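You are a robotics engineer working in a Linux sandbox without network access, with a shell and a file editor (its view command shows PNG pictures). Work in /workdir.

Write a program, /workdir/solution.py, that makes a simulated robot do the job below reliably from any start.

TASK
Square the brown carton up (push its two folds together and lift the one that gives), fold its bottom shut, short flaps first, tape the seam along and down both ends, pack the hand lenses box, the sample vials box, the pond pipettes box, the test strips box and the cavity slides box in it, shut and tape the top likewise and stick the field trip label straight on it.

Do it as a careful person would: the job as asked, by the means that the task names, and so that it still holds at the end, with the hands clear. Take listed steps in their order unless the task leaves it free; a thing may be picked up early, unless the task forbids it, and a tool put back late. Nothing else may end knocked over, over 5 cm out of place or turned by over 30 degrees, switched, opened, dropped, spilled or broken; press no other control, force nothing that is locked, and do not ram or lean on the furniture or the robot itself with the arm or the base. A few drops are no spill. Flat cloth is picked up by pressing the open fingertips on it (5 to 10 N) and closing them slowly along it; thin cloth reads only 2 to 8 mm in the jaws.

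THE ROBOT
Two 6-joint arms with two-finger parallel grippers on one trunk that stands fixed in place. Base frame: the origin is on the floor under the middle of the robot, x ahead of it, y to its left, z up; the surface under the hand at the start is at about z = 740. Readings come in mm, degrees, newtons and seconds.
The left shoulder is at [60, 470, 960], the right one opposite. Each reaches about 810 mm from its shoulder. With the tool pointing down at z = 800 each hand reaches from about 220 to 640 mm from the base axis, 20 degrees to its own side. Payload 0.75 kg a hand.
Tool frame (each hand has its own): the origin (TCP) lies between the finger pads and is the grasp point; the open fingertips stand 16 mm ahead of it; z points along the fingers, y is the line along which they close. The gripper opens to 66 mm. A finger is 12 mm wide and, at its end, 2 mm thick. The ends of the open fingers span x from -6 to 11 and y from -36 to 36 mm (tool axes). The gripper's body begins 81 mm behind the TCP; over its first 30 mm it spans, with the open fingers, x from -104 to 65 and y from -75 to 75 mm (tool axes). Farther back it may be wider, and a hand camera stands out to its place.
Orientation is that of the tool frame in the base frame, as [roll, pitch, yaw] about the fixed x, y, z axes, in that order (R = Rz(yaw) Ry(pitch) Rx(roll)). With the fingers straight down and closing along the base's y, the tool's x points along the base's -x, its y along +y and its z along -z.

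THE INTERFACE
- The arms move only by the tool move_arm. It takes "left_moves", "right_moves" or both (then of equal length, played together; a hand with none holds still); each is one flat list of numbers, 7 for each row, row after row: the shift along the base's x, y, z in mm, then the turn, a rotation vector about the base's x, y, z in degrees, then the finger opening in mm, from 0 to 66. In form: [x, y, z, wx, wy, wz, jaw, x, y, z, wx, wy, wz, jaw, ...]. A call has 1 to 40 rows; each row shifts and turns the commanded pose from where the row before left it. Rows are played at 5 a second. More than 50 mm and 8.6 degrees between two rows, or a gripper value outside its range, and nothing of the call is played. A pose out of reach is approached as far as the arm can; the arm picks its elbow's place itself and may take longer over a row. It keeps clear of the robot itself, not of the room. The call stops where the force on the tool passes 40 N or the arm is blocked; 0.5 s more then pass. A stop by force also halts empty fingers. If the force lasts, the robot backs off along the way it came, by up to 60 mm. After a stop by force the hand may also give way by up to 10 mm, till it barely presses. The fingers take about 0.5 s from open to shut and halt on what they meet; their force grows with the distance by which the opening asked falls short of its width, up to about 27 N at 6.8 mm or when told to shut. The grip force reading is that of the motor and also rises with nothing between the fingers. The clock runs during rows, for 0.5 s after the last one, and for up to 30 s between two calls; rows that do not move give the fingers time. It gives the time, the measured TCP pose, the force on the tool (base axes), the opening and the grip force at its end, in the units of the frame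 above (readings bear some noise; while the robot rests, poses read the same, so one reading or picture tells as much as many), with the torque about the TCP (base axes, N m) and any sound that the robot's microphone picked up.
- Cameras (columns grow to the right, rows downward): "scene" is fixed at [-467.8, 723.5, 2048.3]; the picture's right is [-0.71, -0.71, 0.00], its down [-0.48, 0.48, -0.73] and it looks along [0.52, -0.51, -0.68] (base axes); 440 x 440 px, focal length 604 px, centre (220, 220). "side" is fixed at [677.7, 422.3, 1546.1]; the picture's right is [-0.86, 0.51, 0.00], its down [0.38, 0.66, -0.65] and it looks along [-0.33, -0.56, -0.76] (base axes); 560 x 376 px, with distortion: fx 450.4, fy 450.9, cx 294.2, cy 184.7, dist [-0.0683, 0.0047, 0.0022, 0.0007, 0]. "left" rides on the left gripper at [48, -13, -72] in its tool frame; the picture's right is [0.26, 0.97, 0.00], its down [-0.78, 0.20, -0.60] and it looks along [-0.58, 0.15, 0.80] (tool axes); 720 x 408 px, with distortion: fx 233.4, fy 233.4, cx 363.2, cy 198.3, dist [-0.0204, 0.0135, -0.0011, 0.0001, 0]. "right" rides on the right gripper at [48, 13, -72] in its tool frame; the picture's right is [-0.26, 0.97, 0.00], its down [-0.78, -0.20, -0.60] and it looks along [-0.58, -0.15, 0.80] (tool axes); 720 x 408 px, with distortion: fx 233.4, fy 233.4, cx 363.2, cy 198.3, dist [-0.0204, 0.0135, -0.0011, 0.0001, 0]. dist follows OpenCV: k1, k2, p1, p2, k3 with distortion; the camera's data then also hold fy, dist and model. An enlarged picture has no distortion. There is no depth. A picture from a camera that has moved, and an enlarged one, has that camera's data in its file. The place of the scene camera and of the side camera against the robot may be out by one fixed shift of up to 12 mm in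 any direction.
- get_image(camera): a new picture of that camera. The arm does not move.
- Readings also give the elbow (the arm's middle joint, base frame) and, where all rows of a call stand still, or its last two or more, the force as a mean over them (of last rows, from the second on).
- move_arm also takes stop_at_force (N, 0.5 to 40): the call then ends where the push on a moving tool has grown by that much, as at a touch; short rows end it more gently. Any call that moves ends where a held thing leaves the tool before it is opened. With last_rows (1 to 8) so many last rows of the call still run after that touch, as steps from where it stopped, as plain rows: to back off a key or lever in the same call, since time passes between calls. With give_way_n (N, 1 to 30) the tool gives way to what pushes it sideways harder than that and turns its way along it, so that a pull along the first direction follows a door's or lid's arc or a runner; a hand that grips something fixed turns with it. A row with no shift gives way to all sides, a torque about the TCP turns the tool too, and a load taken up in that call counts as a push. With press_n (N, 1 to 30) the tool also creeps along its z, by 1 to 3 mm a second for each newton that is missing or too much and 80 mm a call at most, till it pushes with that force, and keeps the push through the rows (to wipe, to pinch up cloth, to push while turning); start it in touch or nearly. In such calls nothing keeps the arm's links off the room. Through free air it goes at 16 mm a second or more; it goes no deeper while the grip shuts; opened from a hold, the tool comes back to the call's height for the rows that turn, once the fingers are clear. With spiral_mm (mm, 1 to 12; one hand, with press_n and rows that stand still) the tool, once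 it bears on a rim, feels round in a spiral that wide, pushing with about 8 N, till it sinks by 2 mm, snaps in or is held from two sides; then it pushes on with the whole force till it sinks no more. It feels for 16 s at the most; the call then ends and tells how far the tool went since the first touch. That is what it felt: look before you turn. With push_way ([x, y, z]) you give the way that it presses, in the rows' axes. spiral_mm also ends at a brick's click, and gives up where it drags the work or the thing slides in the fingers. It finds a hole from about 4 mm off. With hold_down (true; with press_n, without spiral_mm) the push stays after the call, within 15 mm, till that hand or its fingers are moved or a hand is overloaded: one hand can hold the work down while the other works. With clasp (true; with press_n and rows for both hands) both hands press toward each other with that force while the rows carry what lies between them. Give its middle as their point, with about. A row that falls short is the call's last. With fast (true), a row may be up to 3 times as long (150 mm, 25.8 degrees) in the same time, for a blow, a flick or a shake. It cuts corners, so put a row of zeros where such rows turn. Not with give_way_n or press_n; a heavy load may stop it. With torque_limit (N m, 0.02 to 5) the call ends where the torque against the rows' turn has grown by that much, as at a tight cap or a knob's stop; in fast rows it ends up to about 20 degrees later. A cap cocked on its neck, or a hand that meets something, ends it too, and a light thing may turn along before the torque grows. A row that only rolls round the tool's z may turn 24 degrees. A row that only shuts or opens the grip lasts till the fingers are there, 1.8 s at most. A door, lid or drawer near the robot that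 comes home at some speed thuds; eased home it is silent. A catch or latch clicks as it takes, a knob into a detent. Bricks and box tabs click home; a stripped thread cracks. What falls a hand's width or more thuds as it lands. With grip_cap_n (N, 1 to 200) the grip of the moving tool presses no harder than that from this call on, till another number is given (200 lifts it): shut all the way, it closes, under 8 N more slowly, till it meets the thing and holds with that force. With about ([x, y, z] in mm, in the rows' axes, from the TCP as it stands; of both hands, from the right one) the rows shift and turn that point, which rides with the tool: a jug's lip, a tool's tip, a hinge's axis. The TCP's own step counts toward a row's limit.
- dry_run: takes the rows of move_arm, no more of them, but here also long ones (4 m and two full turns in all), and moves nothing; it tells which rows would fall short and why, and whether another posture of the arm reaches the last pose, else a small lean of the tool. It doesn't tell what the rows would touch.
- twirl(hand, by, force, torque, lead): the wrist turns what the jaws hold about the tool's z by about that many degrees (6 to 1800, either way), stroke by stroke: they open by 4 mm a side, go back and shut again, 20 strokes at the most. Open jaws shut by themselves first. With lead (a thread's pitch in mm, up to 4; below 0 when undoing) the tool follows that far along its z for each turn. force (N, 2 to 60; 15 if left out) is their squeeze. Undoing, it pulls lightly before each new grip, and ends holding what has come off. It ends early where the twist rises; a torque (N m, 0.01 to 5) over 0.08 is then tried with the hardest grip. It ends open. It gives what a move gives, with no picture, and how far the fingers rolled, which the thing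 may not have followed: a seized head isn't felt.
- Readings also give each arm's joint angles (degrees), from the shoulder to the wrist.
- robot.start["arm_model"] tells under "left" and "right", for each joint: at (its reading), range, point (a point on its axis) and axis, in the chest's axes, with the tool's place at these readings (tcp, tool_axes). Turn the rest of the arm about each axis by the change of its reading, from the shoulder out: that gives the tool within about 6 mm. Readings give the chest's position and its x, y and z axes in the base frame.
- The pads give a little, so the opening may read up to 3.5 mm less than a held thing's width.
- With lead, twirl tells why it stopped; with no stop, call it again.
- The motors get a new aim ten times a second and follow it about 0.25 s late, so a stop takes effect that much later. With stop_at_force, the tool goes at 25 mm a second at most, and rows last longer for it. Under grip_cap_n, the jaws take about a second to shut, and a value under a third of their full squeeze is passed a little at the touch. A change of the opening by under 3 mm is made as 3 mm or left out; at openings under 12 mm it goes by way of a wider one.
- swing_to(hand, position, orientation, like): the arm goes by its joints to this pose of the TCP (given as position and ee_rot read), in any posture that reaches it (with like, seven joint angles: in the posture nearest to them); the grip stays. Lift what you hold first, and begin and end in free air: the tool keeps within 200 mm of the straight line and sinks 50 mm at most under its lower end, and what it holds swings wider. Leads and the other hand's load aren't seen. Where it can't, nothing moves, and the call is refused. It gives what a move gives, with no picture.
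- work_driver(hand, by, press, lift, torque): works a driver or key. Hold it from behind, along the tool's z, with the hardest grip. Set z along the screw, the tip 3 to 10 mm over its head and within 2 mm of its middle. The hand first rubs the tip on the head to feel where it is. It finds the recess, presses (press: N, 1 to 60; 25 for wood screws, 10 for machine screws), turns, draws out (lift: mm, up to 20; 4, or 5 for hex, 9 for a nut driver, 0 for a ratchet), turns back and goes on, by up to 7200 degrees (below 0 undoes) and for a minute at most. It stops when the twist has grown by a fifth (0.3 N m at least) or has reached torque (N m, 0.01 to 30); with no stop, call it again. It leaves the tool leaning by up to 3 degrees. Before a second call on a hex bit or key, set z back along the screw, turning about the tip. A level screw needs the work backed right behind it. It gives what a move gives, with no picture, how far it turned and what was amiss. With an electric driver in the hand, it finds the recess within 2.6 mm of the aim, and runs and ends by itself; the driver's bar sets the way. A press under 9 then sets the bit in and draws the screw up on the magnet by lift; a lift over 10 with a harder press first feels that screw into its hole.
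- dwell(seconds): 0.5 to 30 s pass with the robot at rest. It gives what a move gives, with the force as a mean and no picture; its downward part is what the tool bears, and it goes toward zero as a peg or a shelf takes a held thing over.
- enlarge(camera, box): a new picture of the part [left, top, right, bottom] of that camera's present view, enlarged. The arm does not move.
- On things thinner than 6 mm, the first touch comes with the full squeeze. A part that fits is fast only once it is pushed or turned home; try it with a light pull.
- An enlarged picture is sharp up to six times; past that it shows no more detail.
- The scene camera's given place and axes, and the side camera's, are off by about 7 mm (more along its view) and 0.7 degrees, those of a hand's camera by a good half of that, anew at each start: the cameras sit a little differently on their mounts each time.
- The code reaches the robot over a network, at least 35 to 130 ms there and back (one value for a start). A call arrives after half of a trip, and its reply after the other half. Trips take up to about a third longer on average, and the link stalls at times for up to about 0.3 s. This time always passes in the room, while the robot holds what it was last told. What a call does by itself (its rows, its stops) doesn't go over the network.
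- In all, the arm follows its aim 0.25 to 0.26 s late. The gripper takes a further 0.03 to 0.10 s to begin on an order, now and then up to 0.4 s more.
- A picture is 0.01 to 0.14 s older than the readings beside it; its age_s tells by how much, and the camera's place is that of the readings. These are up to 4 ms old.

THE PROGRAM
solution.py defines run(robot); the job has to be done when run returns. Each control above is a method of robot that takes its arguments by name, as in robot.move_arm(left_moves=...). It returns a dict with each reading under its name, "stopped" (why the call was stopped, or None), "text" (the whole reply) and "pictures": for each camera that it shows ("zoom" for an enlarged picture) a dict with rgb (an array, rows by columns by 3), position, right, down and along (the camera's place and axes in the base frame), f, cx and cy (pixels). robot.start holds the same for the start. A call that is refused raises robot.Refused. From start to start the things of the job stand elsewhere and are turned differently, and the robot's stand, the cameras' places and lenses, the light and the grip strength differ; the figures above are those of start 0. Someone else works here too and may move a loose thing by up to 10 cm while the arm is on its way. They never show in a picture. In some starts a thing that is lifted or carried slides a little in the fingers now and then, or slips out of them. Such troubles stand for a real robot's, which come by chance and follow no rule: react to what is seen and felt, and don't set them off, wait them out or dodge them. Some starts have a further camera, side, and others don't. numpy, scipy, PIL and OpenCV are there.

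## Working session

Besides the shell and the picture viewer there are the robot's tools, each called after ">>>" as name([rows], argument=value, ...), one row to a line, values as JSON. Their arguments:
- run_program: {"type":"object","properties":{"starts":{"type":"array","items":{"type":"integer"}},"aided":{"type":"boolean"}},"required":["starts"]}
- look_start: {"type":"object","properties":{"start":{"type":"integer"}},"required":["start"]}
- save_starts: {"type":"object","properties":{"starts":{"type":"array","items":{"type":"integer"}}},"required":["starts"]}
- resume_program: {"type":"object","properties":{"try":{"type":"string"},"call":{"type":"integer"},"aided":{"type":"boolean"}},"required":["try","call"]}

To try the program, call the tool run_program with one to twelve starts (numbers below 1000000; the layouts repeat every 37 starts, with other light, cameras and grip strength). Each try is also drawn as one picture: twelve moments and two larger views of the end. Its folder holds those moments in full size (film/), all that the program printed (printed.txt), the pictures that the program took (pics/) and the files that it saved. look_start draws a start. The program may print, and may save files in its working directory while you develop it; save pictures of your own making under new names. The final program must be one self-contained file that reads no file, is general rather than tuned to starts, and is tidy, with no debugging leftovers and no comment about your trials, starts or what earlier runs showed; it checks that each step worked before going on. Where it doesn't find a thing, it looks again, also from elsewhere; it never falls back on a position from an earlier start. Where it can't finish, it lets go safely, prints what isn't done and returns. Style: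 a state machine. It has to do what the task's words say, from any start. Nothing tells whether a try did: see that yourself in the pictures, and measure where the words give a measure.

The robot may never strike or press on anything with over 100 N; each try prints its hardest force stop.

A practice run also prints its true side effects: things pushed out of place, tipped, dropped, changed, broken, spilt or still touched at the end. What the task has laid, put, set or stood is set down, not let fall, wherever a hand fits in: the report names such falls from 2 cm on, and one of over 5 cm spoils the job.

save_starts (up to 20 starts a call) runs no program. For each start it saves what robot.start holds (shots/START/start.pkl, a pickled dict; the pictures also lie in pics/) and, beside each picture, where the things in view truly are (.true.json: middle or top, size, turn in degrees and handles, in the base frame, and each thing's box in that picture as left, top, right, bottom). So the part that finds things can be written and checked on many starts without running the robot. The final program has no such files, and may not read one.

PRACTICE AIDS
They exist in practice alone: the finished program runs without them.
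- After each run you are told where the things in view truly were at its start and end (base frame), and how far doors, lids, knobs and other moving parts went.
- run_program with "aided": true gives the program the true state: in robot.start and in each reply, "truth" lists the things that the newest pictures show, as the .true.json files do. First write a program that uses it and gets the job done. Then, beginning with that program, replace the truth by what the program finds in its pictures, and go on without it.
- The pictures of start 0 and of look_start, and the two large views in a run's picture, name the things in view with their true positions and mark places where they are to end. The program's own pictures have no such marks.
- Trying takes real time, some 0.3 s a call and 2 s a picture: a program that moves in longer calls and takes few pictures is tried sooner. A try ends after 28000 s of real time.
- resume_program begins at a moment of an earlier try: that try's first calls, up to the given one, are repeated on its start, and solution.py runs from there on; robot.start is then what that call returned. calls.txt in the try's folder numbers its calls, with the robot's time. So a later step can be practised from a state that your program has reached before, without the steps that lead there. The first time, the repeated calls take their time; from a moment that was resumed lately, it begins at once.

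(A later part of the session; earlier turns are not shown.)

>>> run_program(starts=[7414,7419,7420,7421,7423,7425], aided=true)

```text
start 7414: the program ran to its end; ended at 1196 s after 846 calls; force stops 0; side effects: none; picture: runs/156_start7414/film.png
truly, at the start (base frame, mm): brown carton middle [336.0, -183.0, 743.0], turned -87.0 degrees; hand lenses box middle [561.0, 188.0, 756.0], turned 69.0 degrees; brown carton inside top [297.0, -185.0, 815.0], turned -87.0 degrees; sample vials box middle [441.0, 94.0, 757.0], turned -130.0 degrees; pond pipettes box middle [420.0, 205.0, 754.0], turned -37.0 degrees; test strips box middle [276.0, 224.0, 753.0], turned 71.0 degrees; cavity slides box middle [327.0, 83.0, 751.0], turned -161.0 degrees; field trip label middle [647.0, -103.0, 815.0], turned -77.0 degrees; brown carton left wall middle [334.0, -148.0, 750.0], turned to 2.0 degrees (shut 90.0, open 0.0); brown carton left bottom flap middle [257.0, -153.0, 750.0], turned to 0.0 degrees (shut 90.0, open 0.0); brown carton front bottom flap middle [255.0, -188.0, 743.0], turned to 0.0 degrees (shut 90.0, open 0.0); brown carton left top flap middle [411.0, -143.0, 750.0], turned to 0.0 degrees (shut 90.0, open 0.0); brown carton front top flap middle [417.0, -178.0, 743.0], turned to 0.0 degrees (shut 90.0, open 0.0); brown carton back wall middle [345.0, -323.0, 752.0], turned to 178.0 degrees (shut 90.0, open 0.0); brown carton back bottom flap middle [264.0, -328.0, 752.0], turned to 0.0 degrees (shut 90.0, open 0.0); brown carton back top flap middle [426.0, -318.0, 752.0], turned to 0.0 degrees (shut 90.0, open 0.0)
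truly, at the end (base frame, mm): brown carton middle [435.0, -161.0, 789.0], turned -95.0 degrees; hand lenses box middle [364.0, -120.0, 764.0], turned 175.0 degrees; brown carton inside top [363.0, -155.0, 749.0], turned -95.0 degrees; sample vials box middle [359.0, -189.0, 765.0], turned 176.0 degrees; pond pipettes box middle [361.0, -160.0, 796.0], turned -5.0 degrees; test strips box middle [351.0, -106.0, 794.0], turned 176.0 degrees; cavity slides box middle [345.0, -210.0, 794.0], turned 175.0 degrees; field trip label middle [396.0, -158.0, 837.0], turned -5.0 degrees; brown carton right top flap middle [356.0, -229.0, 831.0], turned to 90.0 degrees (shut 90.0, open 0.0); brown carton right wall middle [354.0, -265.0, 789.0], turned to 87.7 degrees (shut 90.0, open 0.0); red tape gun middle [487.0, -547.0, 769.0], turned 0.0 degrees; brown carton back top flap middle [327.0, -158.0, 834.0], turned to 90.2 degrees (shut 90.0, open 0.0); brown carton front top flap middle [399.0, -158.0, 834.0], turned to 90.3 degrees (shut 90.0, open 0.0)
truly, parts that move: brown carton left wall turns from 90 (shut) to 0 (open) degrees: 2 at the start, 2 to 135 on the way, 87.7 at the end; brown carton left bottom flap turns from 90 (shut) to 0 (open) degrees: 0 at the start, -0.7 to 108.1 on the way, 89.7 at the end; brown carton front bottom flap turns from 90 (shut) to 0 (open) degrees: 0 at the start, -3.2 to 90.4 on the way, 90 at the end; brown carton left top flap turns from 90 (shut) to 0 (open) degrees: 0 at the start, -59.7 to 109 on the way, 90 at the end; brown carton front top flap turns from 90 (shut) to 0 (open) degrees: 0 at the start, -97.5 to 90.4 on the way, 90.3 at the end; brown carton back wall turns from 90 (shut) to 0 (open) degrees: 178 at the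 start, 45 to 178 on the way, 92.3 at the end; brown carton back bottom flap turns from 90 (shut) to 0 (open) degrees: 0 at the start, -7.4 to 90.3 on the way, 90 at the end; brown carton back top flap turns from 90 (shut) to 0 (open) degrees: 0 at the start, -63.9 to 90.3 on the way, 90.2 at the end
pack_boxes: the hand lenses box is not in the jaws
The job is done.

start 7419: the program ran to its end; ended at 864 s after 656 calls; force stops 0; side effects: none; picture: runs/156_start7419/film.png
truly, at the start (base frame, mm): brown carton middle [332.0, -103.0, 743.0], turned -108.0 degrees; hand lenses box middle [250.0, 277.0, 756.0], turned 117.0 degrees; brown carton inside top [294.0, -91.0, 815.0], turned -108.0 degrees; sample vials box middle [545.0, 250.0, 757.0], turned -128.0 degrees; pond pipettes box middle [590.0, 98.0, 754.0], turned -54.0 degrees; test strips box middle [400.0, 270.0, 753.0], turned -83.0 degrees; cavity slides box middle [350.0, 138.0, 751.0], turned -76.0 degrees; field trip label middle [548.0, -58.0, 815.0], turned -90.0 degrees; brown carton left wall middle [342.0, -70.0, 750.0], turned to 2.0 degrees (shut 90.0, open 0.0); brown carton left top flap middle [416.0, -94.0, 750.0], turned to 0.0 degrees (shut 90.0, open 0.0); brown carton left bottom flap middle [269.0, -46.0, 750.0], turned to 0.0 degrees (shut 90.0, open 0.0); brown carton front top flap middle [409.0, -128.0, 743.0], turned to 0.0 degrees (shut 90.0, open 0.0); brown carton front bottom flap middle [254.0, -79.0, 743.0], turned to 0.0 degrees (shut 90.0, open 0.0); brown carton back wall middle [289.0, -237.0, 752.0], turned to 178.0 degrees (shut 90.0, open 0.0); brown carton back top flap middle [366.0, -261.0, 752.0], turned to 0.0 degrees (shut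 90.0, open 0.0); brown carton back bottom flap middle [212.0, -212.0, 752.0], turned to 0.0 degrees (shut 90.0, open 0.0)
truly, at the end (base frame, mm): brown carton middle [420.0, -148.0, 789.0], turned -91.0 degrees; hand lenses box middle [348.0, -117.0, 764.0], turned 180.0 degrees; brown carton inside top [348.0, -147.0, 749.0], turned -91.0 degrees; sample vials box middle [348.0, -185.0, 766.0], turned 179.0 degrees; pond pipettes box middle [345.0, -156.0, 794.0], turned -178.0 degrees; test strips box middle [333.0, -105.0, 795.0], turned 180.0 degrees; cavity slides box middle [473.0, 353.0, 751.0], turned 165.0 degrees; field trip label middle [548.0, -58.0, 815.0], turned -90.0 degrees; brown carton right top flap middle [347.0, -280.0, 858.0], turned to -40.5 degrees (shut 90.0, open 0.0); red tape gun middle [399.0, -498.0, 769.0], turned 11.0 degrees; brown carton right wall middle [346.0, -257.0, 789.0], turned to 87.3 degrees (shut 90.0, open 0.0); brown carton back top flap middle [258.0, -152.0, 865.0], turned to -30.2 degrees (shut 90.0, open 0.0); brown carton right bottom flap middle [345.0, -221.0, 747.0], turned to 89.8 degrees (shut 90.0, open 0.0); brown carton front top flap middle [448.0, -148.0, 856.0], turned to -52.1 degrees (shut 90.0, open 0.0); brown carton back wall middle [276.0, -152.0, 789.0], turned to 92.7 degrees (shut 90.0, open 0.0)
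truly, parts that move: brown carton left wall turns from 90 (shut) to 0 (open) degrees: 2 at the start, 2 to 135 on the way, 87.3 at the end; brown carton left top flap turns from 90 (shut) to 0 (open) degrees: 0 at the start, -61.7 to 0 on the way, -29.7 at the end; brown carton left bottom flap turns from 90 (shut) to 0 (open) degrees: 0 at the start, 0 to 109.3 on the way, 89.8 at the end; brown carton front top flap turns from 90 (shut) to 0 (open) degrees: 0 at the start, -102.6 to 1.8 on the way, -52.1 at the end; brown carton front bottom flap turns from 90 (shut) to 0 (open) degrees: 0 at the start, -5.2 to 90.3 on the way, 90.2 at the end; brown carton back wall turns from 90 (shut) to 0 (open) degrees: 178 at the start, 45 to 178 on the way, 92.7 at the end; brown carton back top flap turns from 90 (shut) to 0 (open) degrees: 0 at the start, -63 to 6.3 on the way, -30.2 at the end; brown carton back bottom flap turns from 90 (shut) to 0 (open) degrees: 0 at the start, -9.3 to 90.2 on the way, 90.1 at the end
pack_boxes: no hand can tip the cavity slides box back
pack_boxes: no hand can tip the cavity slides box back
pack_boxes: no hand can tip the cavity slides box back
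pack_boxes: the cavity slides box is not where it was
pack_boxes: no hand can tip the cavity slides box back
pack_boxes: no hand can tip the cavity slides box back
Not done: pack the cavity slides box, fold the top shut, tape the top, stick the label on straight, put the tape gun back

start 7420: the program ran to its end; ended at 1198 s after 853 calls; force stops 0; side effects: none; picture: runs/156_start7420/film.png
truly, at the start (base frame, mm): brown carton middle [331.0, -160.0, 743.0], turned -66.0 degrees; hand lenses box middle [274.0, 91.0, 756.0], turned 119.0 degrees; brown carton inside top [295.0, -176.0, 815.0], turned -66.0 degrees; sample vials box middle [497.0, 127.0, 757.0], turned 102.0 degrees; pond pipettes box middle [317.0, 188.0, 754.0], turned -4.0 degrees; test strips box middle [247.0, 304.0, 753.0], turned 0.0 degrees; cavity slides box middle [407.0, 80.0, 751.0], turned -101.0 degrees; field trip label middle [603.0, -97.0, 815.0], turned -59.0 degrees; brown carton left wall middle [317.0, -128.0, 750.0], turned to 2.0 degrees (shut 90.0, open 0.0); brown carton left top flap middle [388.0, -97.0, 750.0], turned to 0.0 degrees (shut 90.0, open 0.0); brown carton left bottom flap middle [246.0, -159.0, 750.0], turned to 0.0 degrees (shut 90.0, open 0.0); brown carton front top flap middle [406.0, -127.0, 743.0], turned to 0.0 degrees (shut 90.0, open 0.0); brown carton front bottom flap middle [257.0, -193.0, 743.0], turned to 0.0 degrees (shut 90.0, open 0.0); brown carton back wall middle [388.0, -288.0, 752.0], turned to 178.0 degrees (shut 90.0, open 0.0); brown carton back top flap middle [462.0, -255.0, 752.0], turned to 0.0 degrees (shut 90.0, open 0.0); brown carton back bottom flap middle [314.0, -321.0, 752.0], turned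 to 0.0 degrees (shut 90.0, open 0.0)
truly, at the end (base frame, mm): brown carton middle [438.0, -160.0, 789.0], turned -94.0 degrees; hand lenses box middle [376.0, -115.0, 765.0], turned 175.0 degrees; brown carton inside top [367.0, -155.0, 749.0], turned -94.0 degrees; sample vials box middle [370.0, -195.0, 765.0], turned 176.0 degrees; pond pipettes box middle [368.0, -157.0, 791.0], turned 176.0 degrees; test strips box middle [361.0, -103.0, 794.0], turned 175.0 degrees; cavity slides box middle [353.0, -215.0, 794.0], turned 177.0 degrees; field trip label middle [399.0, -160.0, 837.0], turned -4.0 degrees; red tape gun middle [352.0, -551.0, 769.0], turned 11.0 degrees; brown carton right top flap middle [361.0, -230.0, 831.0], turned to 89.9 degrees (shut 90.0, open 0.0); brown carton right wall middle [360.0, -265.0, 789.0], turned to 87.2 degrees (shut 90.0, open 0.0); brown carton back top flap middle [330.0, -160.0, 834.0], turned to 90.2 degrees (shut 90.0, open 0.0); brown carton front top flap middle [403.0, -158.0, 834.0], turned to 90.3 degrees (shut 90.0, open 0.0); brown carton right bottom flap middle [361.0, -230.0, 747.0], turned to 89.7 degrees (shut 90.0, open 0.0); carton leaflet middle [663.0, -450.0, 873.0], turned -83.0 degrees; brown carton back wall middle [295.0, -157.0, 789.0], turned to 92.8 degrees (shut 90.0, open 0.0)
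truly, parts that move: brown carton left wall turns from 90 (shut) to 0 (open) degrees: 2 at the start, 2 to 135 on the way, 87.2 at the end; brown carton left top flap turns from 90 (shut) to 0 (open) degrees: 0 at the start, -60.1 to 108.9 on the way, 89.9 at the end; brown carton left bottom flap turns from 90 (shut) to 0 (open) degrees: 0 at the start, -0.2 to 103.1 on the way, 89.7 at the end; brown carton front top flap turns from 90 (shut) to 0 (open) degrees: 0 at the start, -96.3 to 90.3 on the way, 90.3 at the end; brown carton front bottom flap turns from 90 (shut) to 0 (open) degrees: 0 at the start, -5.4 to 90.3 on the way, 90 at the end; brown carton back wall turns from 90 (shut) to 0 (open) degrees: 178 at the start, 45 to 178 on the way, 92.8 at the end; brown carton back top flap turns from 90 (shut) to 0 (open) degrees: 0 at the start, -74.6 to 90.3 on the way, 90.2 at the end; brown carton back bottom flap turns from 90 (shut) to 0 (open) degrees: 0 at the start, -8.9 to 90.3 on the way, 90 at the end
The job is done.

start 7421: the program ran to its end; ended at 1406 s after 1019 calls; force stops 0; side effects: none; picture: runs/156_start7421/film.png
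truly, at the start (base frame, mm): brown carton middle [363.0, -167.0, 743.0], turned -118.0 degrees; hand lenses box middle [294.0, 125.0, 756.0], turned 173.0 degrees; brown carton inside top [328.0, -148.0, 815.0], turned -118.0 degrees; sample vials box middle [587.0, 192.0, 757.0], turned 113.0 degrees; pond pipettes box middle [318.0, 249.0, 754.0], turned -74.0 degrees; test strips box middle [502.0, 106.0, 753.0], turned -4.0 degrees; cavity slides box middle [415.0, 109.0, 751.0], turned -78.0 degrees; field trip label middle [611.0, -61.0, 815.0], turned -94.0 degrees; brown carton left wall middle [379.0, -136.0, 750.0], turned to 2.0 degrees (shut 90.0, open 0.0); brown carton back wall middle [298.0, -291.0, 752.0], turned to 178.0 degrees (shut 90.0, open 0.0); brown carton front top flap middle [435.0, -205.0, 743.0], turned to 0.0 degrees (shut 90.0, open 0.0); brown carton left top flap middle [448.0, -172.0, 750.0], turned to 0.0 degrees (shut 90.0, open 0.0); brown carton back top flap middle [370.0, -328.0, 752.0], turned to 0.0 degrees (shut 90.0, open 0.0); brown carton front bottom flap middle [291.0, -129.0, 743.0], turned to 0.0 degrees (shut 90.0, open 0.0); brown carton left bottom flap middle [311.0, -100.0, 750.0], turned to 0.0 degrees (shut 90.0, open 0.0); brown carton back bottom flap middle [226.0, -253.0, 752.0], turned to 0.0 degrees (shut 90.0, open 0.0)
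truly, at the end (base frame, mm): brown carton middle [431.0, -154.0, 789.0], turned -92.0 degrees; hand lenses box middle [366.0, -112.0, 765.0], turned 177.0 degrees; brown carton inside top [359.0, -151.0, 749.0], turned -92.0 degrees; sample vials box middle [361.0, -182.0, 765.0], turned -4.0 degrees; pond pipettes box middle [359.0, -151.0, 795.0], turned 176.0 degrees; test strips box middle [347.0, -99.0, 794.0], turned 177.0 degrees; cavity slides box middle [344.0, -201.0, 794.0], turned 176.0 degrees; field trip label middle [391.0, -154.0, 837.0], turned -2.0 degrees; red tape gun middle [431.0, -541.0, 769.0], turned 13.0 degrees; brown carton right top flap middle [355.0, -225.0, 831.0], turned to 89.8 degrees (shut 90.0, open 0.0); brown carton right wall middle [355.0, -260.0, 789.0], turned to 87.6 degrees (shut 90.0, open 0.0); brown carton back top flap middle [323.0, -155.0, 834.0], turned to 90.1 degrees (shut 90.0, open 0.0); brown carton front top flap middle [395.0, -152.0, 835.0], turned to 89.9 degrees (shut 90.0, open 0.0)
truly, parts that move: brown carton left wall turns from 90 (shut) to 0 (open) degrees: 2 at the start, 2 to 135 on the way, 87.6 at the end; brown carton back wall turns from 90 (shut) to 0 (open) degrees: 178 at the start, 45 to 178 on the way, 92.4 at the end; brown carton front top flap turns from 90 (shut) to 0 (open) degrees: 0 at the start, -95.8 to 89.9 on the way, 89.9 at the end; brown carton left top flap turns from 90 (shut) to 0 (open) degrees: 0 at the start, -58 to 109 on the way, 89.8 at the end; brown carton back top flap turns from 90 (shut) to 0 (open) degrees: 0 at the start, -63.9 to 90.3 on the way, 90.1 at the end; brown carton front bottom flap turns from 90 (shut) to 0 (open) degrees: 0 at the start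, -0.9 to 90.4 on the way, 90 at the end; brown carton left bottom flap turns from 90 (shut) to 0 (open) degrees: 0 at the start, 0 to 110.6 on the way, 89.7 at the end; brown carton back bottom flap turns from 90 (shut) to 0 (open) degrees: 0 at the start, -8.3 to 90 on the way, 90 at the end
clear_site: a move fell short: stopped in row 6 (left hand): the held thing left the tool; the commanded pose is now the measured one
fetch_gun: a move fell short: stopped in row 10 (right hand): the held thing left the tool; the commanded pose is now the measured one
pack_boxes: a move fell short: stopped in row 6 (right hand): the held thing left the tool; the commanded pose is now the measured one
The job is done.

start 7423: the program ran to its end; ended at 1193 s after 873 calls; force stops 0; side effects: none; picture: runs/156_start7423/film.png
truly, at the start (base frame, mm): brown carton middle [355.0, -166.0, 743.0], turned -62.0 degrees; hand lenses box middle [252.0, 51.0, 756.0], turned 36.0 degrees; brown carton inside top [320.0, -184.0, 815.0], turned -62.0 degrees; sample vials box middle [533.0, 204.0, 757.0], turned -11.0 degrees; pond pipettes box middle [386.0, 285.0, 754.0], turned -41.0 degrees; test strips box middle [253.0, 236.0, 753.0], turned 8.0 degrees; cavity slides box middle [357.0, 166.0, 751.0], turned 56.0 degrees; field trip label middle [591.0, 15.0, 815.0], turned -88.0 degrees; brown carton left wall middle [339.0, -134.0, 750.0], turned to 2.0 degrees (shut 90.0, open 0.0); brown carton left bottom flap middle [270.0, -170.0, 750.0], turned to 0.0 degrees (shut 90.0, open 0.0); brown carton left top flap middle [407.0, -99.0, 750.0], turned to 0.0 degrees (shut 90.0, open 0.0); brown carton front bottom flap middle [283.0, -203.0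, 743.0], turned to 0.0 degrees (shut 90.0, open 0.0); brown carton front top flap middle [427.0, -128.0, 743.0], turned to 0.0 degrees (shut 90.0, open 0.0); brown carton back wall middle [420.0, -290.0, 752.0], turned to 178.0 degrees (shut 90.0, open 0.0); brown carton back bottom flap middle [348.0, -327.0, 752.0], turned to 0.0 degrees (shut 90.0, open 0.0); brown carton back top flap middle [492.0, -252.0, 752.0], turned to 0.0 degrees (shut 90.0, open 0.0)
truly, at the end (base frame, mm): brown carton middle [441.0, -164.0, 789.0], turned -94.0 degrees; hand lenses box middle [367.0, -122.0, 765.0], turned 176.0 degrees; brown carton inside top [369.0, -159.0, 749.0], turned -94.0 degrees; sample vials box middle [361.0, -193.0, 765.0], turned -179.0 degrees; test strips box middle [352.0, -107.0, 794.0], turned 176.0 degrees; cavity slides box middle [345.0, -211.0, 794.0], turned 177.0 degrees; field trip label middle [401.0, -163.0, 837.0], turned -4.0 degrees; red tape gun middle [430.0, -523.0, 769.0], turned 17.0 degrees; brown carton right top flap middle [362.0, -233.0, 831.0], turned to 89.9 degrees (shut 90.0, open 0.0); brown carton right wall middle [361.0, -268.0, 789.0], turned to 87.3 degrees (shut 90.0, open 0.0); brown carton back top flap middle [332.0, -162.0, 834.0], turned to 90.2 degrees (shut 90.0, open 0.0); brown carton front top flap middle [405.0, -161.0, 834.0], turned to 90.3 degrees (shut 90.0, open 0.0); brown carton back wall middle [297.0, -160.0, 789.0], turned to 92.7 degrees (shut 90.0, open 0.0)
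truly, parts that move: brown carton left wall turns from 90 (shut) to 0 (open) degrees: 2 at the start, 2 to 135 on the way, 87.3 at the end; brown carton left bottom flap turns from 90 (shut) to 0 (open) degrees: 0 at the start, 0 to 105.7 on the way, 89.7 at the end; brown carton left top flap turns from 90 (shut) to 0 (open) degrees: 0 at the start, -59.3 to 108.8 on the way, 89.9 at the end; brown carton front bottom flap turns from 90 (shut) to 0 (open) degrees: 0 at the start, -4.6 to 90.3 on the way, 90 at the end; brown carton front top flap turns from 90 (shut) to 0 (open) degrees: 0 at the start, -99.8 to 90.4 on the way, 90.3 at the end; brown carton back wall turns from 90 (shut) to 0 (open) degrees: 178 at the start, 45 to 178 on the way, 92.7 at the end; brown carton back bottom flap turns from 90 (shut) to 0 (open) degrees: 0 at the start, -7.6 to 90.3 on the way, 90 at the end; brown carton back top flap turns from 90 (shut) to 0 (open) degrees: 0 at the start, -73.7 to 90.3 on the way, 90.2 at the end
pack_boxes: the hand lenses box is not in the jaws
pack_boxes: a move fell short: stopped in row 6 (left hand): the held thing left the tool; the commanded pose is now the measured one
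The job is done.

start 7425: the program ran to its end; ended at 1252 s after 851 calls; force stops 0; side effects: none; picture: runs/156_start7425/film.png
truly, at the start (base frame, mm): brown carton middle [462.0, -268.0, 743.0], turned -106.0 degrees; hand lenses box middle [351.0, -2.0, 756.0], turned 72.0 degrees; brown carton inside top [424.0, -258.0, 815.0], turned -106.0 degrees; sample vials box middle [351.0, 176.0, 757.0], turned 8.0 degrees; pond pipettes box middle [631.0, 123.0, 754.0], turned -35.0 degrees; test strips box middle [464.0, 130.0, 753.0], turned -8.0 degrees; cavity slides box middle [461.0, 50.0, 751.0], turned 169.0 degrees; field trip label middle [685.0, -141.0, 815.0], turned -119.0 degrees; brown carton back wall middle [424.0, -403.0, 752.0], turned to 178.0 degrees (shut 90.0, open 0.0); brown carton back bottom flap middle [346.0, -381.0, 752.0], turned to 0.0 degrees (shut 90.0, open 0.0); brown carton back top flap middle [503.0, -425.0, 752.0], turned to 0.0 degrees (shut 90.0, open 0.0); brown carton front bottom flap middle [383.0, -246.0, 743.0], turned to 0.0 degrees (shut 90.0, open 0.0); brown carton left wall middle [471.0, -234.0, 750.0], turned to 2.0 degrees (shut 90.0, open 0.0); brown carton front top flap middle [540.0, -290.0, 743.0], turned to 0.0 degrees (shut 90.0, open 0.0); brown carton left bottom flap middle [397.0, -214.0, 750.0], turned to 0.0 degrees (shut 90.0, open 0.0); brown carton left top flap middle [546.0, -255.0, 750.0], turned to 0.0 degrees (shut 90.0, open 0.0)
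truly, at the end (base frame, mm): brown carton middle [434.0, -169.0, 789.0], turned -94.0 degrees; hand lenses box middle [368.0, -128.0, 765.0], turned 175.0 degrees; brown carton inside top [362.0, -165.0, 749.0], turned -94.0 degrees; sample vials box middle [363.0, -199.0, 765.0], turned 177.0 degrees; pond pipettes box middle [363.0, -167.0, 796.0], turned 176.0 degrees; test strips box middle [357.0, -115.0, 794.0], turned 175.0 degrees; cavity slides box middle [346.0, -220.0, 794.0], turned 176.0 degrees; field trip label middle [395.0, -165.0, 837.0], turned -3.0 degrees; brown carton right top flap middle [356.0, -239.0, 831.0], turned to 89.8 degrees (shut 90.0, open 0.0); brown carton right wall middle [355.0, -275.0, 789.0], turned to 87.5 degrees (shut 90.0, open 0.0); brown carton back top flap middle [326.0, -169.0, 834.0], turned to 90.2 degrees (shut 90.0, open 0.0); brown carton front top flap middle [398.0, -167.0, 834.0], turned to 90.1 degrees (shut 90.0, open 0.0); red tape gun middle [566.0, -617.0, 769.0], turned 8.0 degrees; brown carton back wall middle [290.0, -166.0, 789.0], turned to 92.5 degrees (shut 90.0, open 0.0)
truly, parts that move: brown carton back wall turns from 90 (shut) to 0 (open) degrees: 178 at the start, 45 to 178 on the way, 92.5 at the end; brown carton back bottom flap turns from 90 (shut) to 0 (open) degrees: 0 at the start, -8.5 to 90.3 on the way, 90 at the end; brown carton back top flap turns from 90 (shut) to 0 (open) degrees: 0 at the start, -71.8 to 90.4 on the way, 90.2 at the end; brown carton front bottom flap turns from 90 (shut) to 0 (open) degrees: 0 at the start, -5.5 to 90.3 on the way, 90 at the end; brown carton left wall turns from 90 (shut) to 0 (open) degrees: 2 at the start, 2 to 135 on the way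, 87.5 at the end; brown carton front top flap turns from 90 (shut) to 0 (open) degrees: 0 at the start, -101.6 to 90.1 on the way, 90.1 at the end; brown carton left bottom flap turns from 90 (shut) to 0 (open) degrees: 0 at the start, -2.2 to 103.6 on the way, 89.7 at the end; brown carton left top flap turns from 90 (shut) to 0 (open) degrees: 0 at the start, -58.9 to 109.1 on the way, 89.8 at the end
The job is done.
```

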